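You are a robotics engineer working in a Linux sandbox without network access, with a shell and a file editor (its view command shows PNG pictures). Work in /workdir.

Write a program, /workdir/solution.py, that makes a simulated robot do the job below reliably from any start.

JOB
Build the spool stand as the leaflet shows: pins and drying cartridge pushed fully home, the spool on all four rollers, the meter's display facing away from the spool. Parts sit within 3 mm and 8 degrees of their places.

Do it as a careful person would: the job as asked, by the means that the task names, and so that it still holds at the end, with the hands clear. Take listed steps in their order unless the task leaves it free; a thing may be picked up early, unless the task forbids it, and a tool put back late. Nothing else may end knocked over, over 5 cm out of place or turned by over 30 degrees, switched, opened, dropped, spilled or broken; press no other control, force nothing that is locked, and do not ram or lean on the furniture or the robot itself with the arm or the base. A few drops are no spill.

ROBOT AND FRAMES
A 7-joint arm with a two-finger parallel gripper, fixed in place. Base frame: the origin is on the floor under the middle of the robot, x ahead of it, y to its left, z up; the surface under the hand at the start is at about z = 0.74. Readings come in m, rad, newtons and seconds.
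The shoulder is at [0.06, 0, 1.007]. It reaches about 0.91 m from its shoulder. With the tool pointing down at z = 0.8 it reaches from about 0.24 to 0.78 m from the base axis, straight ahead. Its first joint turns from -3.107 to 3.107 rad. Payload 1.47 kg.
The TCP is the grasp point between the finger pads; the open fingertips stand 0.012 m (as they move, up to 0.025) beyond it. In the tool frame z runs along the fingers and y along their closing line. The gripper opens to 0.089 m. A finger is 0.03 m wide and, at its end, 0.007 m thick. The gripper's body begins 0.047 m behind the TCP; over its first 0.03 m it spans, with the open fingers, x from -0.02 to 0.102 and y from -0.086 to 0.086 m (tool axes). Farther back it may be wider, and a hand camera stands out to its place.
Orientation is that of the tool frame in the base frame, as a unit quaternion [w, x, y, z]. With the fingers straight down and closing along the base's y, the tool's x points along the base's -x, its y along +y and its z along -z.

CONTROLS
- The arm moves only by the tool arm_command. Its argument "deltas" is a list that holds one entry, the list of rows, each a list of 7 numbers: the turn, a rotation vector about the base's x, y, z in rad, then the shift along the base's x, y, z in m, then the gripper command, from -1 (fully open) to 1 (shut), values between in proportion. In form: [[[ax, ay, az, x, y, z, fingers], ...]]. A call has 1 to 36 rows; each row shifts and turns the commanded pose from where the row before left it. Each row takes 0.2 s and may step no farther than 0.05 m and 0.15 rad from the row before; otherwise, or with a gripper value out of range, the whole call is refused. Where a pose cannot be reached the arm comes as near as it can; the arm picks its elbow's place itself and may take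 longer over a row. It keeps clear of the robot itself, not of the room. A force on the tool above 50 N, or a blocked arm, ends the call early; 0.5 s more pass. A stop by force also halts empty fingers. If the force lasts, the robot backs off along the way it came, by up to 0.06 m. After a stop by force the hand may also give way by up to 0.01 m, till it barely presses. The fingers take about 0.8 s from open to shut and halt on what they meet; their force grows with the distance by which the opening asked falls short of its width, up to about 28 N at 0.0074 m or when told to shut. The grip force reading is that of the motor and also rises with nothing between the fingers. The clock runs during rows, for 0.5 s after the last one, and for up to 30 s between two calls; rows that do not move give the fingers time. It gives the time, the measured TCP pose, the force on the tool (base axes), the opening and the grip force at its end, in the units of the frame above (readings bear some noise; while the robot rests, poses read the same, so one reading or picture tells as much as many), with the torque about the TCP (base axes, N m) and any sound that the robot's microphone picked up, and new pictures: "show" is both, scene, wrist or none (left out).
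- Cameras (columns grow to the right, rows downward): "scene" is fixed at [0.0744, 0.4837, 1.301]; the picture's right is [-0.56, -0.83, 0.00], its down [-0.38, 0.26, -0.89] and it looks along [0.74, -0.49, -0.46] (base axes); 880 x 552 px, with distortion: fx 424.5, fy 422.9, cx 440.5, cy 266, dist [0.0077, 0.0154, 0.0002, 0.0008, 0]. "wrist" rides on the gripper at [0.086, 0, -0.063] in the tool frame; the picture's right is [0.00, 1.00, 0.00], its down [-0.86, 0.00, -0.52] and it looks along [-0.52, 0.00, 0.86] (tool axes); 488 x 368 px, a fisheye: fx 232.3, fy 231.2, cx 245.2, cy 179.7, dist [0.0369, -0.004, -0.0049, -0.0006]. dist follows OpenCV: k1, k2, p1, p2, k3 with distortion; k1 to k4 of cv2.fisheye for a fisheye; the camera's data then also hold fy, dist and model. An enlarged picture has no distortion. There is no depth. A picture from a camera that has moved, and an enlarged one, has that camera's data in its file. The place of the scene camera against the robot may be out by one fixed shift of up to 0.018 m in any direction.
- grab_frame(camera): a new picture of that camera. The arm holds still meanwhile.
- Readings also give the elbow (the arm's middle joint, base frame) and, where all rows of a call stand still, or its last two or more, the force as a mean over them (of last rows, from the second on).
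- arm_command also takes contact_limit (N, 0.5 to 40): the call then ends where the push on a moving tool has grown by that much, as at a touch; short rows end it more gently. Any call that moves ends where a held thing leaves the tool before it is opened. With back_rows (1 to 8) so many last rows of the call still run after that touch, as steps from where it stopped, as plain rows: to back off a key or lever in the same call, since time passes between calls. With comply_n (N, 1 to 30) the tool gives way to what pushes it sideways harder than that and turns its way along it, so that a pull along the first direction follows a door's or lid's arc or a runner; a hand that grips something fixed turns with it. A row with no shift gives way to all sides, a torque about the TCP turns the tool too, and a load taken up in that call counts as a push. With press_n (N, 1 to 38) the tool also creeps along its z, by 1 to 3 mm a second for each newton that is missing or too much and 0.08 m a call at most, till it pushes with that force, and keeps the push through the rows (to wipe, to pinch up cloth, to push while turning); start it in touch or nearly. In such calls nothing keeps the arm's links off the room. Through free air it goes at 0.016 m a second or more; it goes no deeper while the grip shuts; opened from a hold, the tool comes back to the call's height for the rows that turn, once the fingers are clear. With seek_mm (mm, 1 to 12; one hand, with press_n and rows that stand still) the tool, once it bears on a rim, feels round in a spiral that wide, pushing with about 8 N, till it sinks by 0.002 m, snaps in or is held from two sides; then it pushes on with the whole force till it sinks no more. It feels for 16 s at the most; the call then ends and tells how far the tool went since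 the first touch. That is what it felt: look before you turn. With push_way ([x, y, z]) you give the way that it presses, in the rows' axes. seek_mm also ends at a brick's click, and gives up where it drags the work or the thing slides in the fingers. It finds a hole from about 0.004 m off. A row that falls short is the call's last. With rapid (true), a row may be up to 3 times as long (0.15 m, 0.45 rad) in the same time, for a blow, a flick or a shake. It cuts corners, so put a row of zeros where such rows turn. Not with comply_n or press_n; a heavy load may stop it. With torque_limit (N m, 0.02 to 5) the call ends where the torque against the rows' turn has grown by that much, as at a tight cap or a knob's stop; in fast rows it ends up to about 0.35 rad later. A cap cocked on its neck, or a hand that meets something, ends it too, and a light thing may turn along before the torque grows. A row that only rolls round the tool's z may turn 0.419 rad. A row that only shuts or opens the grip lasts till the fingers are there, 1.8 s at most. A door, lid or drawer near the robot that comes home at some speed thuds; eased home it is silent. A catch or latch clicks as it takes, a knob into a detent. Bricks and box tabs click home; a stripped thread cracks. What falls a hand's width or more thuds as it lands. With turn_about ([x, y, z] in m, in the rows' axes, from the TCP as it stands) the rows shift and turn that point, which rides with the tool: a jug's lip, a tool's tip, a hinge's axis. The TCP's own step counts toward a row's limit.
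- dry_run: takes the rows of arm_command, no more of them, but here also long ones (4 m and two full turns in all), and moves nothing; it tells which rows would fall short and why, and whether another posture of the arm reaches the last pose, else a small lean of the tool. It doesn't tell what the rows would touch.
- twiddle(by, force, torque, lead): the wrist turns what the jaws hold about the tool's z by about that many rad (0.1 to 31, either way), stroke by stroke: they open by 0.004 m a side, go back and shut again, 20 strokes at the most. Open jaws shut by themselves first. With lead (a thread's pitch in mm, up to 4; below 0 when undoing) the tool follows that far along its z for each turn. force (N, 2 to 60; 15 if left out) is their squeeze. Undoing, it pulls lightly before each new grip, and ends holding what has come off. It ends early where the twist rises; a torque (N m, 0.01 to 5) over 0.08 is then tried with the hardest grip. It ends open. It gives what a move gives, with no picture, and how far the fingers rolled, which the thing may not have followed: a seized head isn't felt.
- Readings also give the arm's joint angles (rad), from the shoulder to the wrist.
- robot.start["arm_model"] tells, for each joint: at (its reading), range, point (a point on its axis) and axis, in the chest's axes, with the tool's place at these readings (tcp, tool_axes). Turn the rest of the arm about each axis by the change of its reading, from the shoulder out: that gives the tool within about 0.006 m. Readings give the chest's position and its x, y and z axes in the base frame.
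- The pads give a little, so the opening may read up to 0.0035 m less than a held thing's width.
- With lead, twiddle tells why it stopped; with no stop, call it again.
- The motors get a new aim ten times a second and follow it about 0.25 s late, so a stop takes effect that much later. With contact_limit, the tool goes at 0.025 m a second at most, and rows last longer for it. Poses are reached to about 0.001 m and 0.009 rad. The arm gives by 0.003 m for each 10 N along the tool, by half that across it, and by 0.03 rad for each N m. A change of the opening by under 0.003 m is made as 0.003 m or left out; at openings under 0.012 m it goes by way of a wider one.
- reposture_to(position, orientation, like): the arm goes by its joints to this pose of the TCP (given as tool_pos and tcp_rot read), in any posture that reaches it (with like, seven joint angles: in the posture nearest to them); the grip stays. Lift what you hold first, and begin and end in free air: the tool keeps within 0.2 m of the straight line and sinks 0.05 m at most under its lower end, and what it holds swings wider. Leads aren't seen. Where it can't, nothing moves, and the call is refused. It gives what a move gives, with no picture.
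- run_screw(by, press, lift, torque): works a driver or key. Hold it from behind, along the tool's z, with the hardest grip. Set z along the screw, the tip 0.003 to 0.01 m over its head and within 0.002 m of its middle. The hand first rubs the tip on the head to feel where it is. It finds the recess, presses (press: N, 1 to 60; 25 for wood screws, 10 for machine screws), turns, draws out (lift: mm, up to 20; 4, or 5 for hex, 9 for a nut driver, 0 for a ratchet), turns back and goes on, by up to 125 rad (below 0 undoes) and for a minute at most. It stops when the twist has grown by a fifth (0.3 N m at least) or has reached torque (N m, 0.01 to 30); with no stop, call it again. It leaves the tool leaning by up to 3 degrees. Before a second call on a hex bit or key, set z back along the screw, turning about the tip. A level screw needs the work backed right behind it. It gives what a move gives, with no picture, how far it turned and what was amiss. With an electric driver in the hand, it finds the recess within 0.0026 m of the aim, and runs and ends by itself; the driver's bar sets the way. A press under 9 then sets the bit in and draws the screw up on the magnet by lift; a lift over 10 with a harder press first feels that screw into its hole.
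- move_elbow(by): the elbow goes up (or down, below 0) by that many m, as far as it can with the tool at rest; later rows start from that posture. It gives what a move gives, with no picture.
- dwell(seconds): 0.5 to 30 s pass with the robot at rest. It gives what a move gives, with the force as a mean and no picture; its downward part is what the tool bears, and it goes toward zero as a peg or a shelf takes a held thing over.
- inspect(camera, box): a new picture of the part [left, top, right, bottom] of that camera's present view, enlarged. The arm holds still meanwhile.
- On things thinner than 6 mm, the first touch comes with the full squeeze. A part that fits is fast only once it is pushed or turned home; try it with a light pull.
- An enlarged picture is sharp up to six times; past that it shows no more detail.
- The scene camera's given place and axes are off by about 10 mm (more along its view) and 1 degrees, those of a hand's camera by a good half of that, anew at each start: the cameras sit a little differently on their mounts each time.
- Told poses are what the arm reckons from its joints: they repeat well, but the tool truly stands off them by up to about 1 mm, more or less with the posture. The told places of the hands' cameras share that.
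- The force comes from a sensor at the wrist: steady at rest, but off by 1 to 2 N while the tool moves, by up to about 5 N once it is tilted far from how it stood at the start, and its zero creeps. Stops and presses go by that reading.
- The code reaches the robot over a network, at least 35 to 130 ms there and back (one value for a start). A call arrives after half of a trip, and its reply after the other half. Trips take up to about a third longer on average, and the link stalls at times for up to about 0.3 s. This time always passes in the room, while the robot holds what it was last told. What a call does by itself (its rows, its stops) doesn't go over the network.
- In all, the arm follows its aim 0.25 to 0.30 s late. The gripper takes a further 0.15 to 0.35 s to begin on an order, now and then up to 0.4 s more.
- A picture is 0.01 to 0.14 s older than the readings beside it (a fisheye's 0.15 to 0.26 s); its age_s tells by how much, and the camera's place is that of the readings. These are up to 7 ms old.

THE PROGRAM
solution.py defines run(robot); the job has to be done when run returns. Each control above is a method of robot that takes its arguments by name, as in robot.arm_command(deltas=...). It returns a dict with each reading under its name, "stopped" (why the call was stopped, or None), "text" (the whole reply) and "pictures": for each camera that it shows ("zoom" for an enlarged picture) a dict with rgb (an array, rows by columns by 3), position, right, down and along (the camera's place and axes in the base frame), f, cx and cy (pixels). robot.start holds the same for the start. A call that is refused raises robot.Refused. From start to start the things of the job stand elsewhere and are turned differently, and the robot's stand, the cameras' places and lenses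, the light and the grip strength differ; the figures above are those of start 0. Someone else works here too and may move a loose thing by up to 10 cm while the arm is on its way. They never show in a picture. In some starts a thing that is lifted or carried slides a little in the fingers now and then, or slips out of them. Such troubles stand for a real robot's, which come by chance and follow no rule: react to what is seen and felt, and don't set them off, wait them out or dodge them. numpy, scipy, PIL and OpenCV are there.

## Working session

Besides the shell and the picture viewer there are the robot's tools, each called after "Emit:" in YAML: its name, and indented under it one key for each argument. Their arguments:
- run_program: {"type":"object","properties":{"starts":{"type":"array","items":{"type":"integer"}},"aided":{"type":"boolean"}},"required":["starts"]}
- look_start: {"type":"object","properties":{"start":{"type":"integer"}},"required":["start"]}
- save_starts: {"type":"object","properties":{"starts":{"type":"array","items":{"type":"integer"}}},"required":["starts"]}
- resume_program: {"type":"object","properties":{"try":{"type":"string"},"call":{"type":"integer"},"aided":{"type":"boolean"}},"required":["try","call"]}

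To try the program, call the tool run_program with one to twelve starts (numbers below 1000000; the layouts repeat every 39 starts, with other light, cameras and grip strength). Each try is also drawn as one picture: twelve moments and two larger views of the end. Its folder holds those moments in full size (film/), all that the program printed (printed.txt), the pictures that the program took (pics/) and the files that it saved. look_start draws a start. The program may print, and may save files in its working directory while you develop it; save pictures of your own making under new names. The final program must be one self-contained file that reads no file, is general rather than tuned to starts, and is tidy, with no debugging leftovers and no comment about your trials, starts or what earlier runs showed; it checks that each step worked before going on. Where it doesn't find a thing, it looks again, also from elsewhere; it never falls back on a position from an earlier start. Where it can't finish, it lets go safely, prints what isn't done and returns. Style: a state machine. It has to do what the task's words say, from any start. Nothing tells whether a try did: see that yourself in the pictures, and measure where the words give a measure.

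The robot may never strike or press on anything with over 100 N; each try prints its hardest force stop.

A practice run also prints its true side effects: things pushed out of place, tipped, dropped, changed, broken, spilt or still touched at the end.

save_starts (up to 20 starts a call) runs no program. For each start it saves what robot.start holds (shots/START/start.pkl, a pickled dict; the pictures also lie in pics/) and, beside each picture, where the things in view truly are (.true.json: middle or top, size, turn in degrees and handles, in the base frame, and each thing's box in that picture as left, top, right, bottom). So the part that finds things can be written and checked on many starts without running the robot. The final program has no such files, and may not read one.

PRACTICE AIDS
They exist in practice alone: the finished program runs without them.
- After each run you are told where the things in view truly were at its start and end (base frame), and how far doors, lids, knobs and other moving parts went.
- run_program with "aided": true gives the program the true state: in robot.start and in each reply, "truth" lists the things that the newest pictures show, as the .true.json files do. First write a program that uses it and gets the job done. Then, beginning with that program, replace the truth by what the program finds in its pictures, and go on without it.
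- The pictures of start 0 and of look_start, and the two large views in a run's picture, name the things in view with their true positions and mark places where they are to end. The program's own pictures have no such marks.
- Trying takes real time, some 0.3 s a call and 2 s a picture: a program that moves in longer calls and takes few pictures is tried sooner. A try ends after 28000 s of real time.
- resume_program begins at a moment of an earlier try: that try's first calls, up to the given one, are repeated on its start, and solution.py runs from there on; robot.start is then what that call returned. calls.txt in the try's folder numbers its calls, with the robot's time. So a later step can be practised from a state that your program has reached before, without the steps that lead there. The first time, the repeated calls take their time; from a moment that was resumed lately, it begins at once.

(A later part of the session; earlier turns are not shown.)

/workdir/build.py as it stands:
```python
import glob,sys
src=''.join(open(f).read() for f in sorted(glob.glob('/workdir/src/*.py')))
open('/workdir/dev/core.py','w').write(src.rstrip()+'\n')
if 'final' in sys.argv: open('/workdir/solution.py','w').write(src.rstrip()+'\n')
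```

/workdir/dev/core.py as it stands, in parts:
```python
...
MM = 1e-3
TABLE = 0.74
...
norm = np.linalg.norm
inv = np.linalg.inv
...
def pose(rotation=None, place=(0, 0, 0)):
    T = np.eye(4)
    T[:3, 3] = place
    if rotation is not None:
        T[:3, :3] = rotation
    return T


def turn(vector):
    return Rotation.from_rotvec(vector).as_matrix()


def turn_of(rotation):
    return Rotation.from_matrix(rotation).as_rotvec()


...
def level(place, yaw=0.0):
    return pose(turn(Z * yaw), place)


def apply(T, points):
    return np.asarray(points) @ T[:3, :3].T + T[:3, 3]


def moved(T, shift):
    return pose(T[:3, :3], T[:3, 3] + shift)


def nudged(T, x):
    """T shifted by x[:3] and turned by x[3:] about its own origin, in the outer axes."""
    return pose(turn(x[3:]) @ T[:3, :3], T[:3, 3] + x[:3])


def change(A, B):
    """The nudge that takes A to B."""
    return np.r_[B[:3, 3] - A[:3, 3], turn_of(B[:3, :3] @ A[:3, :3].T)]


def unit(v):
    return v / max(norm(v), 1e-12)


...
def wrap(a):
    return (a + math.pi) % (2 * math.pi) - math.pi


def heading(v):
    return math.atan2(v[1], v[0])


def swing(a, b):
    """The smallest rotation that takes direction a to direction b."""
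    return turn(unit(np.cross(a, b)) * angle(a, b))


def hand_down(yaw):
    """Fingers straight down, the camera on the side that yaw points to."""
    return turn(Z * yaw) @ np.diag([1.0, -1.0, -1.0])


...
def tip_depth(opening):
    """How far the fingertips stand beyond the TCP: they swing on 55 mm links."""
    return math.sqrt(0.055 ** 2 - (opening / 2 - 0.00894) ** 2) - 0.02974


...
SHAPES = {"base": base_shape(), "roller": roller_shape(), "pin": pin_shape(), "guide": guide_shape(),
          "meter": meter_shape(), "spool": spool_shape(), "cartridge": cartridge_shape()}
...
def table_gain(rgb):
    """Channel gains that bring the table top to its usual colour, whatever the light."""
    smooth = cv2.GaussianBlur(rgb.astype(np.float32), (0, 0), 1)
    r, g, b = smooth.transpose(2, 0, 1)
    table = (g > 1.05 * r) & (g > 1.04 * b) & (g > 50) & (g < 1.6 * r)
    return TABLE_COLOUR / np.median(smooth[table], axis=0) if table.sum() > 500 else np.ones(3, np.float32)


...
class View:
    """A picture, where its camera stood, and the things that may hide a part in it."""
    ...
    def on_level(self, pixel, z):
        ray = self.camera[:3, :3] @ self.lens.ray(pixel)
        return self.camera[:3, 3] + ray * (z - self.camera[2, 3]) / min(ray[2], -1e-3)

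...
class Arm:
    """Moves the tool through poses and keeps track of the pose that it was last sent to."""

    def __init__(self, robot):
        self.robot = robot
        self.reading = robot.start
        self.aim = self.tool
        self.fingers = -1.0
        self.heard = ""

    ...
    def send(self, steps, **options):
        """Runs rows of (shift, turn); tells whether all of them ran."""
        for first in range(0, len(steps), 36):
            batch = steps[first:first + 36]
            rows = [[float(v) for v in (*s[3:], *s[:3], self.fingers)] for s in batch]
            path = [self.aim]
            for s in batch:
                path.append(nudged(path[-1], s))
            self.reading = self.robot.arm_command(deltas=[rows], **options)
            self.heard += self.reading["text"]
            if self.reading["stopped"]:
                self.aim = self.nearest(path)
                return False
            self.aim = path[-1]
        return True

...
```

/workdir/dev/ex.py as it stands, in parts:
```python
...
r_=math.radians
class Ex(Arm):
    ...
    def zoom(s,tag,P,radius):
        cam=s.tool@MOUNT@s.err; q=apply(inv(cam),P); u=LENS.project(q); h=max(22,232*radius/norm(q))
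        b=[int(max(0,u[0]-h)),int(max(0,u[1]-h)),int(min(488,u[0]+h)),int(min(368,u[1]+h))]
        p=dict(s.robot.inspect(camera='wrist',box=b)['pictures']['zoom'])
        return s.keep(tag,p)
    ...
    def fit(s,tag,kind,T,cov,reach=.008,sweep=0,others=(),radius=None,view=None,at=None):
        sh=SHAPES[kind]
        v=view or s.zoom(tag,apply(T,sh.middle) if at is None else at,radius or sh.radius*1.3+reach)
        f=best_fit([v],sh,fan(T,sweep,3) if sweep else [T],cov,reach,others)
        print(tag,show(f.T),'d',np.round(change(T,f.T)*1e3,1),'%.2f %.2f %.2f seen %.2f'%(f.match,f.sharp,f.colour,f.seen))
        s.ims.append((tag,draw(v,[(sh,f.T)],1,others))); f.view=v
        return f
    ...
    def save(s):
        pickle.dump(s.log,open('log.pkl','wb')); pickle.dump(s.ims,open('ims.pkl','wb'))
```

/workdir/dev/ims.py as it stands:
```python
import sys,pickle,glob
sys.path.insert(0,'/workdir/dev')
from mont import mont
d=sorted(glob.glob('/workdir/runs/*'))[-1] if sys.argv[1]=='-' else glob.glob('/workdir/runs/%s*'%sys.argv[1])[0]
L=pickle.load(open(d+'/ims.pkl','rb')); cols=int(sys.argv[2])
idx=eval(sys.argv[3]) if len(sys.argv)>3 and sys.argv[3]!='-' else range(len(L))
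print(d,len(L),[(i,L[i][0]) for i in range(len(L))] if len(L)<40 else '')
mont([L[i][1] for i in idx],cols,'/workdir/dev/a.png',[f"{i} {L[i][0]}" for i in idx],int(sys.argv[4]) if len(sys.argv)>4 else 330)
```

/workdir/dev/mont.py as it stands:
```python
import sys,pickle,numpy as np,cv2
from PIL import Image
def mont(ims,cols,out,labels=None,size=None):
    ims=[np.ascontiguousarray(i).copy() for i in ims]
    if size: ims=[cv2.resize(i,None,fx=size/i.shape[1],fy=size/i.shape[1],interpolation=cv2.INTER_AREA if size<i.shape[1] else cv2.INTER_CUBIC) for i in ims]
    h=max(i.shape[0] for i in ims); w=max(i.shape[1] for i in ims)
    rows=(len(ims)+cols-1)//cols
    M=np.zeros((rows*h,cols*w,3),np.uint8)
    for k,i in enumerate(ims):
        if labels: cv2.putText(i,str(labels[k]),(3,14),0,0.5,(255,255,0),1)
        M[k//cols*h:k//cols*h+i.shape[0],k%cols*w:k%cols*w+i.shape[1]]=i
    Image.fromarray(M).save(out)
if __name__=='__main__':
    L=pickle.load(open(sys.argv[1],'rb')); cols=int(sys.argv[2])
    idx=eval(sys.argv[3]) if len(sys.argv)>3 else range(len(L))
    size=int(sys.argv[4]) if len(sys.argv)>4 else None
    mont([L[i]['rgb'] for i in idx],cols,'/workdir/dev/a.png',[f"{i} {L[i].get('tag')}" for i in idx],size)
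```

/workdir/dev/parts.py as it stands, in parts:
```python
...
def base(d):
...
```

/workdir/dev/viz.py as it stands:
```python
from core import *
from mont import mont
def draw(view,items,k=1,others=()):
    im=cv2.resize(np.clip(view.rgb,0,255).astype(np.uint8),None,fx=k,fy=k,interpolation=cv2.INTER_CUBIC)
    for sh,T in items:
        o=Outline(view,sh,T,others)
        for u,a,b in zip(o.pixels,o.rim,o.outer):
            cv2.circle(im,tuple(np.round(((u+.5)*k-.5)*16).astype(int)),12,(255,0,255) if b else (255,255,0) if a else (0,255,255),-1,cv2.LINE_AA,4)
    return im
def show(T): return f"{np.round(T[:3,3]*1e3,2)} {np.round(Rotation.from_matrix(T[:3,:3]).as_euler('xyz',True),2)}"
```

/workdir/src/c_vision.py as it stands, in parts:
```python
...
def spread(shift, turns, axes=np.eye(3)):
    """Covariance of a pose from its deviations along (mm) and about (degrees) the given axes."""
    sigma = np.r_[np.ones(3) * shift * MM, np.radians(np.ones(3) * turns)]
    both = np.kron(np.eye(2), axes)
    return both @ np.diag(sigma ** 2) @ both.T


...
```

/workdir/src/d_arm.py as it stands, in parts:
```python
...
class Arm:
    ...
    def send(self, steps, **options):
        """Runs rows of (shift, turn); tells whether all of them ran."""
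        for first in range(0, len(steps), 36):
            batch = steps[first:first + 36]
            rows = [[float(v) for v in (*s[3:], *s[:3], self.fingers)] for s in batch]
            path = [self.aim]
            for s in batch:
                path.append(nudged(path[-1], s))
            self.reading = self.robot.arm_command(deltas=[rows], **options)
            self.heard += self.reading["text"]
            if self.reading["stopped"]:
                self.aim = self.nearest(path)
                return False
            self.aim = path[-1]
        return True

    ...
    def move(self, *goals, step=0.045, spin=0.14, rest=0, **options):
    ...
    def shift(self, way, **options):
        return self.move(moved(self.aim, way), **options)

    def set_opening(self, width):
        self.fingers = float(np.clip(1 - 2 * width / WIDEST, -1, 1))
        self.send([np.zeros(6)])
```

View /workdir/dev/a.png

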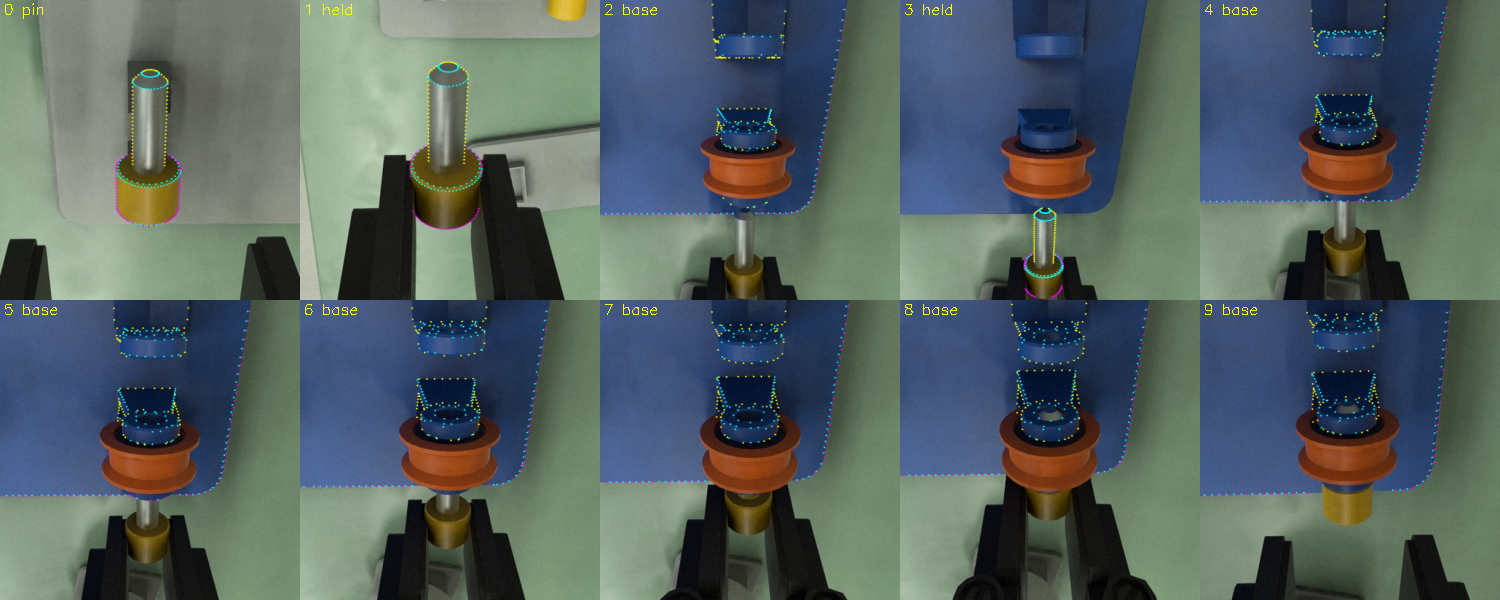

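```bash
cd /workdir; tail -2 runs/013_start0/calls.txt; cat > solution.py <<'E'
import sys; sys.path.insert(0,'/workdir/dev')
from ex import *
def run(robot):
    a=Ex(robot)
    try: go(a)
    finally: a.save()
def go(a):
    B=level((0.4674,-0.0703,0.74),r_(-91.73))
    a.set_opening(.07); a.shift(Z*.05)
    sx,fy=1,65
    def P(*p): return apply(B,np.array(p)*MM)
    yw=heading(B[:3,1])
    def look():
        nonlocal B
        a.move(pose(hand_down(yw),P(26,65,90)),rest=1)
        rol=(SHAPES['roller'],B@pose(None,np.array([sx*20.5,fy,43.5])*MM))
        pin=B@level(np.array([27,65,43.5])*MM,math.pi)
        B=a.fit('base','base',B,spread([3,3,.5],[.1,.1,1]),.004,others=[rol,(SHAPES['pin'],pin)],radius=.045,at=P(25,65,35)).T
        v=a.zoom('z',P(30,65,43),.025)
        B=a.fit('base','base',B,spread([.5,.5,.5],[.1,.1,.1]),.002,others=[rol,(SHAPES['pin'],pin)],view=v).T
        pin=B@level(np.array([27,65,43.5])*MM,math.pi)
        f=a.fit('pin','pin',pin,spread([3,.2,.2],[.1,.1,.1],B[:3,:3]),.003,others=[rol,(SHAPES['base'],B)],view=v)
        print('pin in base',show(inv(B)@f.T))
    look()
    a.move(pose(hand_down(yw),P(27.5,65,90))); a.set_opening(.046)
    a.move(pose(hand_down(yw),P(28.5,65,43.5+tip_depth(.038)/MM-6)),step=.01,contact_limit=4)
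    a.set_opening(0); print(a.reading['text'])
    a.move(a.aim,rest=5)
    a.set_opening(.046)
    look()
    print([l for l in a.heard.split('\n') if l.split(':')[0] not in('time','tool_pos','tcp_rot','force','mean force','moment','opening','grip_force','joint angles','elbow','chest position','chest axes',"joints allow a turn about the tool's z of")])
E
sed -i 's/self.heard += self.reading\["text"\]/self.heard += self.reading["text"] + "\\n"/' src/d_arm.py; python3 build.py
```

```text
79 95.5 s arm_command
80 95.6 s inspect
```

Emit:
resume_program:
  try: "013_start0"
  call: 79

```text
start 0: the program ran to its end; ended at 112 s after 14 calls; force stops 0; side effects: none; picture: runs/014_start0/film.png
truly, at the start (base frame, m): roller stand base middle [0.468, -0.073, 0.766], turned -93.0 degrees; orange roller middle [0.33, 0.058, 0.764], turned 1.0 degrees; yellow axle pin middle [0.329, 0.127, 0.764], turned 91.0 degrees; orange roller middle [0.386, 0.058, 0.764], turned 1.0 degrees; yellow axle pin middle [0.385, 0.127, 0.764], turned 91.0 degrees; orange roller middle [0.331, -0.196, 0.764], turned 2.0 degrees; yellow axle pin middle [0.333, -0.265, 0.764], turned 92.0 degrees; orange roller middle [0.387, -0.194, 0.764], turned 2.0 degrees; yellow axle pin middle [0.389, -0.263, 0.764], turned 92.0 degrees; small red spool middle [0.6, 0.188, 0.828], turned -91.0 degrees; white drying cartridge middle [0.505, -0.227, 0.776], turned 73.0 degrees; green filament guide middle [0.441, -0.385, 0.782], turned -79.0 degrees; damp meter middle [0.6, -0.402, 0.756], turned -148.0 degrees; roller holder middle [0.358, 0.098, 0.751], turned -89.0 degrees; cartridge rest middle [0.506, -0.223, 0.748], turned -107.0 degrees; spool chock middle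 [0.6, 0.188, 0.756], turned -88.0 degrees
truly, at the end (base frame, m): roller stand base middle [0.467, -0.069, 0.766], turned -92.0 degrees; orange roller middle [0.33, 0.058, 0.764], turned 1.0 degrees; yellow axle pin middle [0.329, 0.127, 0.764], turned 91.0 degrees; orange roller middle [0.386, 0.058, 0.764], turned 1.0 degrees; yellow axle pin middle [0.385, 0.127, 0.764], turned 91.0 degrees; orange roller middle [0.531, -0.092, 0.783], turned 178.0 degrees; yellow axle pin middle [0.531, -0.099, 0.784], turned 178.0 degrees; orange roller middle [0.412, -0.065, 0.758], turned 153.0 degrees; yellow axle pin middle [0.389, -0.263, 0.764], turned 171.0 degrees; small red spool middle [0.6, 0.188, 0.828], turned -91.0 degrees; white drying cartridge middle [0.505, -0.227, 0.776], turned 73.0 degrees; green filament guide middle [0.441, -0.385, 0.782], turned -79.0 degrees; damp meter middle [0.6, -0.402, 0.756], turned -148.0 degrees; cartridge rest middle [0.506, -0.223, 0.748], turned -107.0 degrees; roller holder middle [0.36, -0.235, 0.751], turned -88.0 degrees; roller holder middle [0.358, 0.098, 0.751], turned -89.0 degrees
  t97.0 p [ 529.8 -122.9  830.9] e [0. 0. 0. 0. 0. 0.] F [-0.4, 0.0, 0.0] M [0.0, -0.06, -0.01] w 0.0703 0.1 
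  t98.0 p [ 530.2 -123.2  881.2] e [ 0.4 -0.3  0.3  0.   0.   0. ] F [-0.3, 0.1, -0.3] M [0.01, -0.04, 0.0] w 0.0703 0.1 
  t101.3 p [530.5 -98.1 830.2] e [-1.1  0.2  0.2  2.  -0.   0.2] F [-0.3, 0.1, -0.1] M [-0.01, -0.04, 0.0] w 0.0703 0.2 
base [467.43 -70.5  740.23] [ -0.02  -0.01 -91.79] d [ 0.  -0.2  0.2 -0.2  0.4 -1.1] 1.26 0.91 1.00 seen 0.41
base [467.42 -70.36 740.12] [  0.    -0.03 -91.81] d [-0.   0.1 -0.1 -0.2 -0.4 -0.4] 0.49 0.95 1.00 seen 0.15
pin [531.55 -99.5  783.49] [-0.    0.02 88.16] d [ 0.  -0.1 -0.2  0.1 -0.  -0.6] 1.90 0.99 1.00 seen 0.53
pin in base [27.11 65.03 43.35] [ -0.    -0.01 179.97]
  t102.6 p [531.1 -99.6 830.5] e [-0.4  0.3  0.4  2.  -2.   2.2] F [-0.5, 0.0, -0.1] M [0.0, -0.08, 0.0] w 0.0703 0.1 
  t104.0 p [531.1 -99.6 830.5] e [-0.4  0.3  0.4  2.  -2.   2.2] F [-0.5, 0.1, 0.0] M [-0.01, -0.08, 0.0] w 0.0464 0.1 
  t105.9 p [ 530.9 -100.7  802.3] e [-0.6  0.2  0.3  2.  -2.   2.2] F [-0.2, 0.0, -0.1] M [0.01, -0.03, 0.0] w 0.0464 0.2 
  t107.3 p [ 530.8 -100.2  802.3] e [-0.7  0.7  0.3  4.  -2.1  2.2] F [-0.1, 1.3, 0.2] M [0.04, -0.04, -0.01] w 0.0379 27.9 
time: 107.3
tool_pos: [0.5308, -0.1002, 0.8023]
tcp_rot: [-0.002, 1.0, -0.014, 0.001]
force: [-0.1, 1.3, 0.2]
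mean force: [-0.24, 0.7, 0.11]
moment: [0.04, -0.04, -0.01]
opening: 0.0379
grip_force: 27.9
joint angles: [-0.075, 0.293, -0.136, 2.192, 0.07, 0.66, -0.232]
elbow: [0.1939, -0.0172, 1.272]
joints allow a turn about the tool's z of: [3.84, -3.491]
chest position: [-0.0, 0.0, 1.007]
chest axes: [[1.0, 0.0, 0.0], [0.0, 1.0, 0.0], [0.0, 0.0, 1.0]]
  t109.2 p [ 530.8 -100.3  802.3] e [-0.7  0.6  0.3  4.  -2.1  2.2] F [-0.2, 1.8, 0.0] M [0.04, -0.05, -0.01] w 0.0379 27.8 
  t110.4 p [ 530.8 -100.6  802.4] e [-0.7  0.3  0.4  4.  -2.1  0.2] F [-0.5, -0.6, 0.1] M [-0.01, -0.06, 0.0] w 0.0456 0.0 
  t111.5 p [530.6 -97.8 831. ] e [-1.   0.6  0.9  4.  -2.1  0.2] F [-0.7, 0.1, 0.0] M [-0.01, -0.1, -0.01] w 0.0456 0.1 
base [467.53 -70.35 739.77] [ -0.05  -0.03 -91.76] d [ 0.1  0.  -0.4  0.   1.   1. ] 1.14 0.91 1.00 seen 0.35
base [467.56 -70.49 739.92] [ -0.03  -0.06 -91.77] d [ 0.  -0.1  0.2 -0.6 -0.3 -0.2] 0.44 0.95 1.00 seen 0.14
pin [531.74 -99.69 783.21] [ 0.03  0.06 88.24] d [ 0.  -0.2 -0.2  0.  -0.   0.2] 1.85 1.00 1.00 seen 0.55
pin in base [27.25 65.03 43.29] [  -0.     -0.   -179.99]
['']
```

```bash
cd /workdir; cat runs/014_start0/printed.txt | cut -c1-170; python3 dev/ims.py 014 4 "[0,2,3,5]" 380
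```

```text
  t97.0 p [ 529.8 -122.9  830.9] e [0. 0. 0. 0. 0. 0.] F [-0.4, 0.0, 0.0] M [0.0, -0.06, -0.01] w 0.0703 0.1 
  t98.0 p [ 530.2 -123.2  881.2] e [ 0.4 -0.3  0.3  0.   0.   0. ] F [-0.3, 0.1, -0.3] M [0.01, -0.04, 0.0] w 0.0703 0.1 
  t101.3 p [530.5 -98.1 830.2] e [-1.1  0.2  0.2  2.  -0.   0.2] F [-0.3, 0.1, -0.1] M [-0.01, -0.04, 0.0] w 0.0703 0.2 
base [467.43 -70.5  740.23] [ -0.02  -0.01 -91.79] d [ 0.  -0.2  0.2 -0.2  0.4 -1.1] 1.26 0.91 1.00 seen 0.41
base [467.42 -70.36 740.12] [  0.    -0.03 -91.81] d [-0.   0.1 -0.1 -0.2 -0.4 -0.4] 0.49 0.95 1.00 seen 0.15
pin [531.55 -99.5  783.49] [-0.    0.02 88.16] d [ 0.  -0.1 -0.2  0.1 -0.  -0.6] 1.90 0.99 1.00 seen 0.53
pin in base [27.11 65.03 43.35] [ -0.    -0.01 179.97]
  t102.6 p [531.1 -99.6 830.5] e [-0.4  0.3  0.4  2.  -2.   2.2] F [-0.5, 0.0, -0.1] M [0.0, -0.08, 0.0] w 0.0703 0.1 
  t104.0 p [531.1 -99.6 830.5] e [-0.4  0.3  0.4  2.  -2.   2.2] F [-0.5, 0.1, 0.0] M [-0.01, -0.08, 0.0] w 0.0464 0.1 
  t105.9 p [ 530.9 -100.7  802.3] e [-0.6  0.2  0.3  2.  -2.   2.2] F [-0.2, 0.0, -0.1] M [0.01, -0.03, 0.0] w 0.0464 0.2 
  t107.3 p [ 530.8 -100.2  802.3] e [-0.7  0.7  0.3  4.  -2.1  2.2] F [-0.1, 1.3, 0.2] M [0.04, -0.04, -0.01] w 0.0379 27.9 
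time: 107.3
tool_pos: [0.5308, -0.1002, 0.8023]
tcp_rot: [-0.002, 1.0, -0.014, 0.001]
force: [-0.1, 1.3, 0.2]
mean force: [-0.24, 0.7, 0.11]
moment: [0.04, -0.04, -0.01]
opening: 0.0379
grip_force: 27.9
joint angles: [-0.075, 0.293, -0.136, 2.192, 0.07, 0.66, -0.232]
elbow: [0.1939, -0.0172, 1.272]
joints allow a turn about the tool's z of: [3.84, -3.491]
chest position: [-0.0, 0.0, 1.007]
chest axes: [[1.0, 0.0, 0.0], [0.0, 1.0, 0.0], [0.0, 0.0, 1.0]]
  t109.2 p [ 530.8 -100.3  802.3] e [-0.7  0.6  0.3  4.  -2.1  2.2] F [-0.2, 1.8, 0.0] M [0.04, -0.05, -0.01] w 0.0379 27.8 
  t110.4 p [ 530.8 -100.6  802.4] e [-0.7  0.3  0.4  4.  -2.1  0.2] F [-0.5, -0.6, 0.1] M [-0.01, -0.06, 0.0] w 0.0456 0.0 
  t111.5 p [530.6 -97.8 831. ] e [-1.   0.6  0.9  4.  -2.1  0.2] F [-0.7, 0.1, 0.0] M [-0.01, -0.1, -0.01] w 0.0456 0.1 
base [467.53 -70.35 739.77] [ -0.05  -0.03 -91.76] d [ 0.1  0.  -0.4  0.   1.   1. ] 1.14 0.91 1.00 seen 0.35
base [467.56 -70.49 739.92] [ -0.03  -0.06 -91.77] d [ 0.  -0.1  0.2 -0.6 -0.3 -0.2] 0.44 0.95 1.00 seen 0.14
pin [531.74 -99.69 783.21] [ 0.03  0.06 88.24] d [ 0.  -0.2 -0.2  0.  -0.   0.2] 1.85 1.00 1.00 seen 0.55
pin in base [27.25 65.03 43.29] [  -0.     -0.   -179.99]
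['']
/workdir/runs/014_start0 6 [(0, 'base'), (1, 'base'), (2, 'pin'), (3, 'base'), (4, 'base'), (5, 'pin')]
```

View /workdir/dev/a.png

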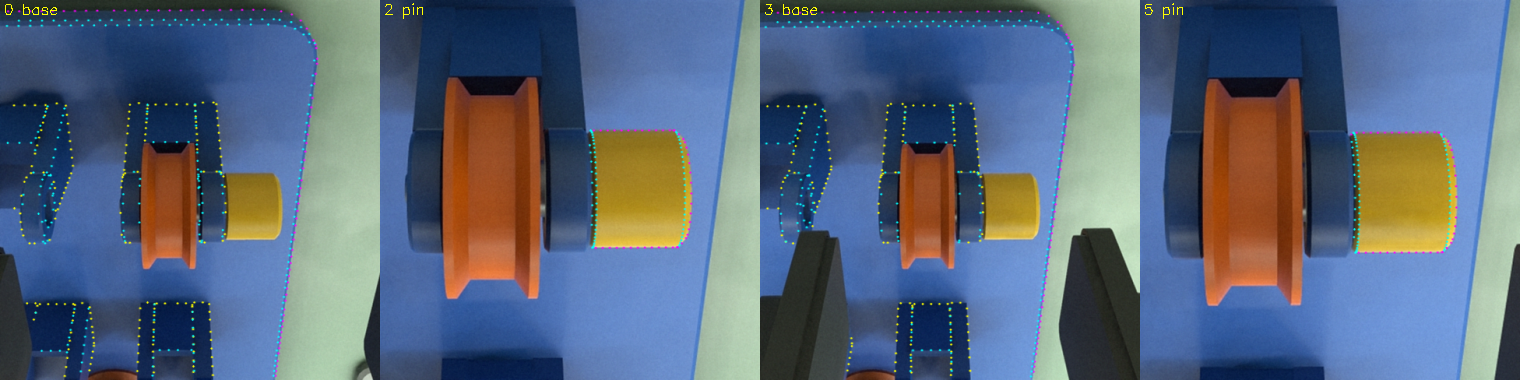

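```bash
cd /workdir
python3 - <<'E'
import json,pickle,numpy as np
np.set_printoptions(suppress=True,precision=3,linewidth=170)
for s in range(39):
    th={}
    for c in('scene','wrist'):
        for t in json.load(open(f'shots/{s}/pics/000_{c}.true.json'))['things']:
            th.setdefault(t['name'],t)
    st=pickle.load(open(f'shots/{s}/start.pkl','rb')); cam=st['pictures']['scene']['position']
    if s==0: print(th['small red spool']); print(th.get('leaflet'))
    L=th.get('leaflet'); b=th['roller stand base']; sp=th.get('small red spool')
    def c(t): return np.array(t['centre'] if 'centre' in t else t['middle'])
    if s%2==0 or L: print(s,'cam',cam,'base',c(b)[:2],b['yaw'],'spool',c(sp)[:2] if sp else None,sp['yaw'] if sp else None,'leaf',(c(L),L['size'],L['yaw'],L['tilt']) if L else None)
E
```

```text
{'name': 'small red spool', 'centre': [0.6, 0.188, 0.828], 'size': [0.14, 0.14, 0.044], 'yaw': -91.0, 'tilt': 90, 'foot_top_z': [0.758, 0.898], 'box': [382, 300, 445, 383]}
None
0 cam [0.074 0.484 1.301] base [ 0.468 -0.073] -93.0 spool [0.6   0.188] -91.0 leaf None
2 cam [0.399 0.497 1.443] base [0.32  0.486] -44.0 spool [0.244 0.655] -47.0 leaf None
4 cam [0.407 0.492 1.445] base [0.456 0.51 ] -159.0 spool [0.322 0.629] -54.0 leaf None
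6 cam [0.395 0.634 1.448] base [0.392 0.346] 98.0 spool [0.307 0.59 ] -24.0 leaf None
8 cam [0.23  0.637 1.448] base [0.41  0.387] -35.0 spool [0.341 0.65 ] -15.0 leaf None
10 cam [0.394 0.636 1.447] base [0.424 0.453] -72.0 spool [0.326 0.637] -41.0 leaf None
12 cam [0.242 0.493 1.293] base [ 0.431 -0.011] 122.0 spool [0.557 0.191] -114.0 leaf None
14 cam [0.071 0.649 1.291] base [0.387 0.56 ] 140.0 spool [0.229 0.765] -51.0 leaf None
16 cam [ 0.395 -0.626  1.454] base [0.335 0.401] -31.0 spool [0.378 0.627] -45.0 leaf None
18 cam [ 0.407 -0.624  1.457] base [0.303 0.48 ] 135.0 spool [0.228 0.701] -49.0 leaf None
20 cam [ 0.056 -0.623  1.299] base [0.54  0.076] -53.0 spool [0.6   0.269] -73.0 leaf None
22 cam [ 0.231 -0.47   1.467] base [0.437 0.509] 79.0 spool [0.328 0.729] -25.0 leaf None
24 cam [0.406 0.481 1.45 ] base [0.506 0.124] 49.0 spool [0.591 0.312] -87.0 leaf None
26 cam [ 0.213 -0.618  1.31 ] base [0.335 0.334] 105.0 spool [0.328 0.553] -47.0 leaf None
28 cam [ 0.42  -0.624  1.313] base [0.408 0.57 ] -145.0 spool [0.239 0.714] -68.0 leaf None
30 cam [0.218 0.641 1.284] base [0.326 0.384] -147.0 spool [0.312 0.659] -49.0 leaf None
32 cam [0.061 0.644 1.446] base [0.342 0.512] -53.0 spool [0.31  0.769] -46.0 leaf None
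34 cam [ 0.215 -0.474  1.456] base [0.317 0.333] 116.0 spool [0.29 0.57] -29.0 leaf None
36 cam [ 0.233 -0.619  1.313] base [0.527 0.385] 139.0 spool [0.505 0.6  ] -80.0 leaf None
38 cam [0.396 0.636 1.446] base [0.308 0.39 ] 161.0 spool [0.251 0.601] -47.0 leaf None
```

```bash
cd /workdir; grep -l leaflet shots/*/pics/*.true.json | head; grep -h -o '"name": "leaflet[^}]*' shots/*/pics/*.true.json | head -5; python3 - <<'E'
import pickle,sys
sys.path.insert(0,'dev')
from mont import mont
S=[2,4,9,16,20,24,32,36,28]
mont([pickle.load(open(f'shots/{s}/start.pkl','rb'))['pictures']['scene']['rgb'] for s in S],3,'dev/a.png',S,600)
E
```

```text
(no output)
```

View /workdir/dev/a.png

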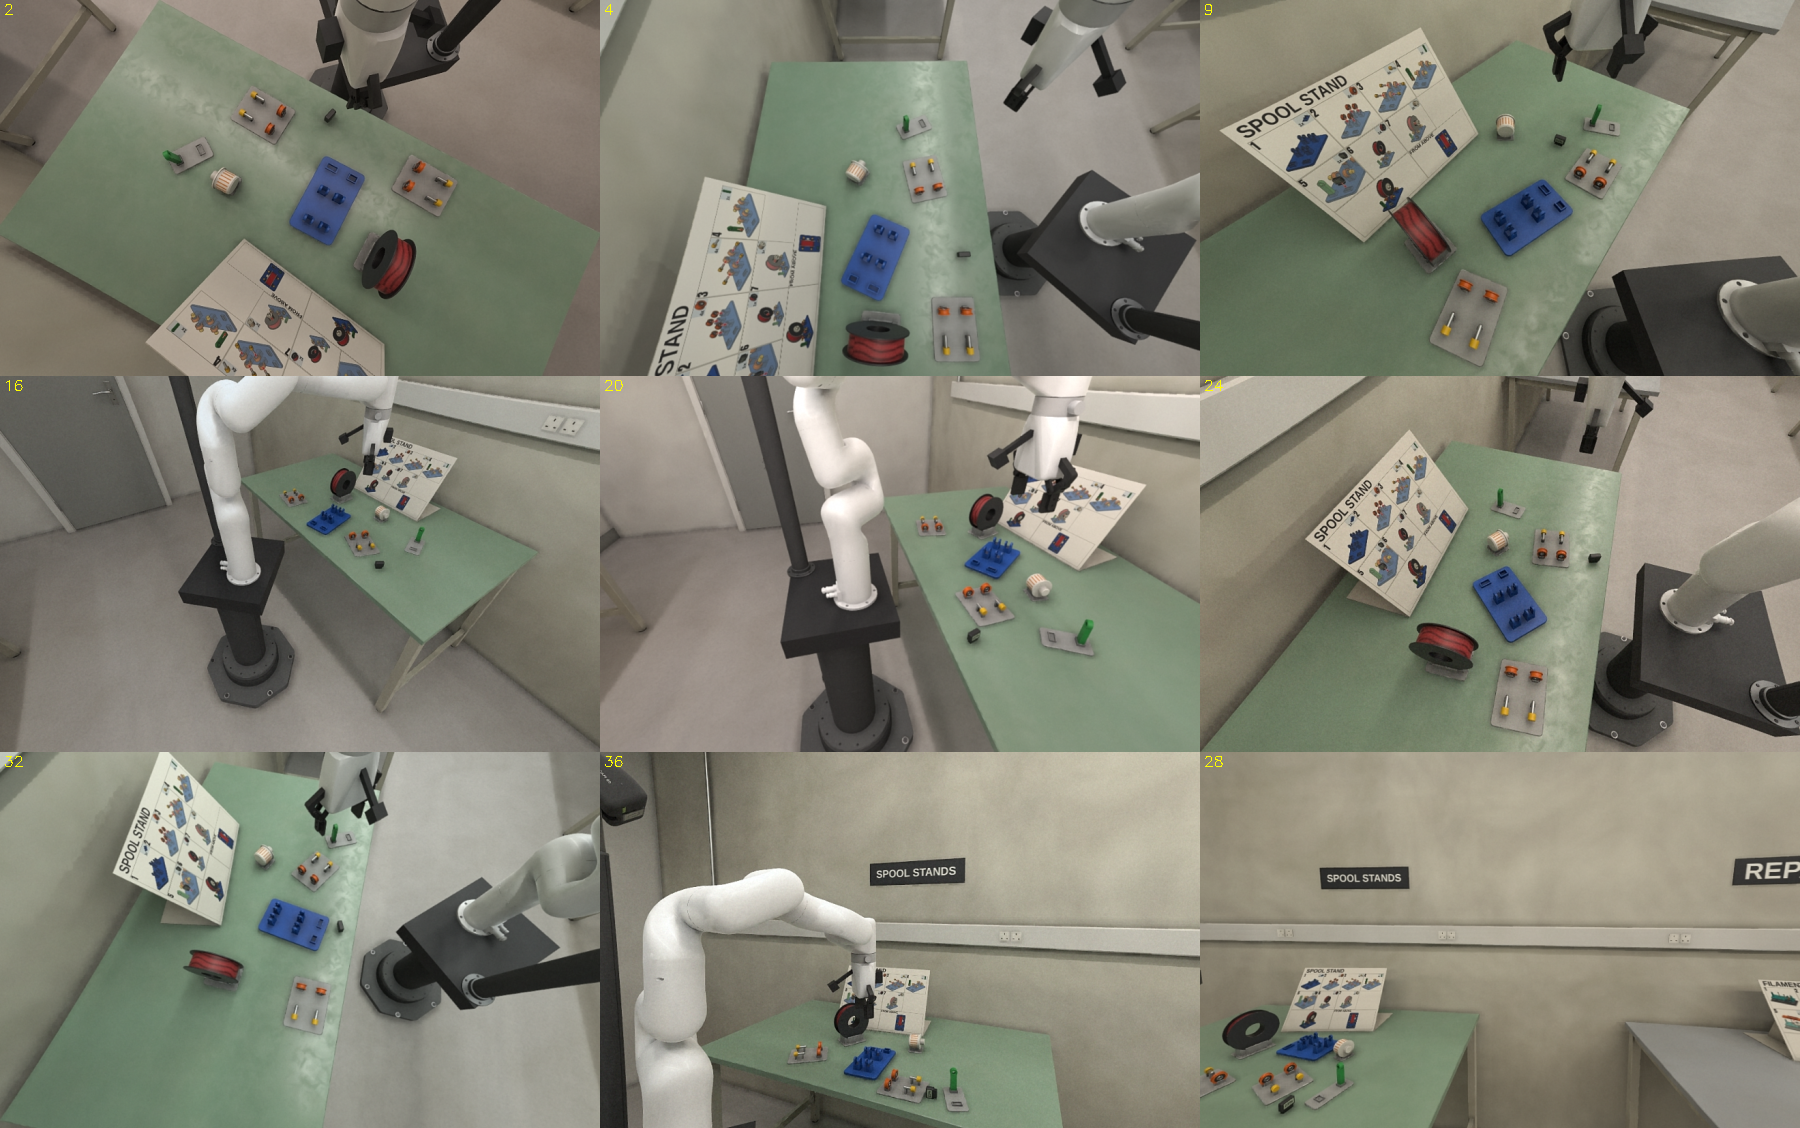

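```bash
cd /workdir; python3 - <<'E'
s=open('src/a_geometry.py').read()
s=s.replace("    return Rotation.from_rotvec(vector).as_matrix()","    return cv2.Rodrigues(np.array(vector, float))[0]")
open('src/a_geometry.py','w').write(s)
E
cat > src/d_arm.py <<'E'
# ---------------------------------------------------------------- the arm

WIDEST = 0.0888


class Chain:
    """The arm's joints, used with the elbow up."""

    def __init__(self, start):
        model = start["arm_model"]
        chest = pose(np.array(start["chest axes"]).T, start["chest position"])
        self.zero, self.limits = np.array(model["at"]), np.array(model["range"])
        self.points = apply(chest, model["point"])
        self.axes = np.array([unit(chest[:3, :3] @ axis) for axis in model["axis"]])
        self.tool = chest @ pose(turn(turn_of(np.array(model["tool_axes"]).T)), model["tcp"])
        self.shoulder = self.points[1]

    def forward(self, joints):
        """The tool's pose, a point on each joint's axis, and those axes."""
        T, points, axes = np.eye(4), np.zeros((7, 3)), np.zeros((7, 3))
        for k, (point, axis, by) in enumerate(zip(self.points, self.axes, joints - self.zero)):
            points[k], axes[k] = apply(T, point), T[:3, :3] @ axis
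            R = turn(axis * by)
            T = T @ pose(R, point - R @ point)
        return T @ self.tool, points, axes

    def bearing(self, point):
        return heading(point - self.shoulder)

    def solve(self, T):
        """Joint angles that reach a tool pose with some travel to spare, or None."""
        back = T[:3, 3] - 0.24 * T[:3, 2]
        if norm(back - self.shoulder) > 0.74 or norm(T[:2, 3]) < 0.25:
            return None
        joints = np.array([self.bearing(back), 0.1, 0, 2.1, 0, 1.0, 0])
        here = self.forward(joints)[0]
        x = swing(T[:3, 2], here[:3, 2]) @ T[:3, 0]
        joints[6] = math.atan2(x @ here[:3, 1], x @ here[:3, 0])
        free = [0, 1, 3, 4, 5, 6]
        for _ in range(25):
            here, points, axes = self.forward(joints)
            miss = change(here, T) * [1, 1, 1, 0.3, 0.3, 0.3]
            if norm(miss) < 1e-3:
                joints[6] = wrap(joints[6])
                spare = np.minimum(joints - self.limits[:, 0], self.limits[:, 1] - joints).min()
                return joints if spare > 0.15 and norm(points[4] - self.shoulder) < 0.638 else None
            rates = np.c_[np.cross(axes, here[:3, 3] - points), 0.3 * axes][free]
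            step = np.linalg.solve(rates @ rates.T + 1e-4 * np.eye(6), rates @ miss)
            joints[free] += step / max(1.0, abs(step).max() / 0.5)
        return None


class Arm:
    """Moves the tool through poses and keeps track of the pose that it was last sent to."""

    def __init__(self, robot):
        self.robot = robot
        self.chain = Chain(robot.start)
        self.reading = robot.start
        self.aim = self.tool
        self.fingers = -1.0

    @property
    def tool(self):
        w, x, y, z = self.reading["tcp_rot"]
        return pose(Rotation.from_quat([x, y, z, w]).as_matrix(), self.reading["tool_pos"])

    @property
    def joints(self):
        return np.array(self.reading["joint angles"])

    @property
    def opening(self):
        return self.reading["opening"]

    @property
    def force(self):
        return np.array(self.reading["force"])

    def send(self, steps, **options):
        """Runs rows of (shift, turn); tells whether all of them ran."""
        for first in range(0, len(steps), 36):
            batch = steps[first:first + 36]
            rows = [[float(v) for v in (*s[3:], *s[:3], self.fingers)] for s in batch]
            path = [self.aim]
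            for s in batch:
                path.append(nudged(path[-1], s))
            self.reading = self.robot.arm_command(deltas=[rows], **options)
            if self.reading["stopped"]:
                self.aim = self.nearest(path)
                return False
            self.aim = path[-1]
        return True

    def nearest(self, path):
        tool = self.tool
        between = [nudged(a, change(a, b) * t) for a, b in zip(path, path[1:]) for t in np.linspace(0, 1, 11)]
        return min(between, key=lambda T: norm(change(T, tool) * [1, 1, 1, 0.1, 0.1, 0.1]))

    def move(self, *goals, step=0.04, spin=0.14, rest=1, **options):
        steps, here = [], self.aim
        for goal in goals:
            way = change(here, goal)
            count = max(1, math.ceil(norm(way[:3]) / step), math.ceil(norm(way[3:]) / spin))
            steps += [way / count] * count
            here = goal
        return self.send(steps + [np.zeros(6)] * rest, **options)

    def shift(self, way, **options):
        return self.move(moved(self.aim, way), **options)

    def set_opening(self, width):
        self.fingers = float(np.clip(1 - 2 * width / WIDEST, -1, 1))
        self.send([np.zeros(6)])

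    def reposture(self, T, joints):
        x, y, z, w = Rotation.from_matrix(T[:3, :3]).as_quat().tolist()
        self.reading = self.robot.reposture_to(position=T[:3, 3].tolist(), orientation=[w, x, y, z],
                                               like=joints.tolist())
        self.aim = self.tool

    def raise_elbow(self):
        self.reading = self.robot.move_elbow(by=0.3)
        self.aim = self.tool


E
python3 build.py; cd dev; python3 - <<'E'
from core import *
import pickle,time
np.set_printoptions(suppress=True,precision=3,linewidth=150)
for s in (0,5,14):
    st=pickle.load(open(f'../shots/{s}/start.pkl','rb')); c=Chain(st); print(c.shoulder,st['tool_pos'],st['joint angles'])
t=time.time()
print(c.solve(pose(hand_down(math.radians(88)),(.5306,-.1236,.8007))),time.time()-t)
for r in(.26,.3,.7,.74,.76,.78,.82,.86,.9):
    print(r,[ (lambda q: None if q is None else round(q[3],2))(c.solve(pose(turn(-Y*math.radians(a))@hand_down(0),(r,0,.8)))) for a in(-30,-15,0,15,30,45,60)])
print([tuple(np.round([math.degrees(heading(pickle.load(open(f'../shots/{s}/start.pkl','rb'))['tool_pos'])),*pickle.load(open(f'../shots/{s}/start.pkl','rb'))['tool_pos']],2).tolist()) for s in range(0,39,3)])
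E
cd ..; cat > solution.py <<'E'
import sys; sys.path.insert(0,'/workdir/dev')
from core import *
import pickle
def run(robot):
    a=Arm(robot); log=[]
    az=[]
    for cam in('scene','wrist'):
        p=robot.start['pictures'][cam]; v=View(p,table_gain(p['rgb']))
        r,g,b=cv2.GaussianBlur(v.rgb,(0,0),1).transpose(2,0,1)
        ys,xs=np.nonzero(((g>1.1*r)&(g>1.1*b))[::16,::16])
        P=np.array([v.on_level((x*16,y*16),TABLE) for x,y in zip(xs,ys)]); P=P[norm(P[:,:2],axis=1)<.9]
        az+=list({(round(x/.05),round(y/.05)) for x,y,_ in P})
    mid=heading(np.mean(list(set(az)),0)); print('mid',math.degrees(mid))
    for k,d in enumerate((-39,-13,13,39)):
        b=mid+math.radians(d)
        T=level((.06,0,0),b)@pose(turn(-Y*math.radians(28))@hand_down(0),(.40,0,1.09))
        if k==0: a.reposture(T,a.chain.solve(T))
        a.move(T); print(np.round(change(T,a.tool),4),a.joints,np.round(a.chain.solve(T),2))
        r=robot.grab_frame(camera='wrist'); p=dict(r['pictures']['wrist']); p.update(truth=r.get('truth'),opening=a.opening,tag=str(d)); log.append(p)
    print([t for p in log for t in p['truth'] if 'leaf' in t['name']][:1])
    pickle.dump(log,open('log.pkl','wb'))
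E
```

```text
[ 0.06  -0.     1.007] [0.4843, -0.0059, 0.9937] [1.471, -0.679, -1.197, 2.101, -0.639, 1.372, -2.628]
[ 0.06  -0.     1.007] [0.3719, 0.0955, 1.0571] [1.25, -0.728, -0.67, 2.243, -0.426, 1.513, -2.4]
[0.06  0.    1.007] [0.392, 0.3624, 1.0917] [0.808, 0.049, 0.023, 1.625, -0.002, 1.468, -2.309]
[-0.257  0.308  0.     2.173 -0.     0.66  -1.793] 0.001119375228881836
0.26 [np.float64(2.73), np.float64(2.95), None, None, None, None, None]
0.3 [np.float64(2.59), np.float64(2.81), None, None, None, None, None]
0.7 [None, np.float64(0.86), np.float64(1.43), np.float64(1.77), np.float64(2.01), np.float64(2.14), np.float64(2.16)]
0.74 [None, None, np.float64(1.15), np.float64(1.56), np.float64(1.83), np.float64(1.97), np.float64(2.0)]
0.76 [None, None, np.float64(0.95), np.float64(1.45), np.float64(1.73), np.float64(1.89), np.float64(1.92)]
0.78 [None, None, None, np.float64(1.32), np.float64(1.63), np.float64(1.79), np.float64(1.83)]
0.82 [None, None, None, np.float64(0.97), np.float64(1.39), np.float64(1.59), np.float64(1.64)]
0.86 [None, None, None, None, np.float64(1.09), np.float64(1.35), np.float64(1.41)]
0.9 [None, None, None, None, None, np.float64(1.03), np.float64(1.13)]
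[(-0.7, 0.48, -0.01, 0.99), (-12.87, 0.45, -0.1, 1.03), (7.97, 0.46, 0.06, 0.99), (34.64, 0.44, 0.3, 1.04), (5.68, 0.46, 0.05, 0.99), (30.06, 0.46, 0.27, 1.02), (39.61, 0.41, 0.34, 1.09), (23.46, 0.35, 0.15, 1.07), (-27.06, 0.41, -0.21, 1.05), (55.39, 0.25, 0.36, 1.1), (73.48, 0.15, 0.49, 1.0), (11.79, 0.45, 0.09, 1.01), (28.77, 0.47, 0.26, 0.99)]
```

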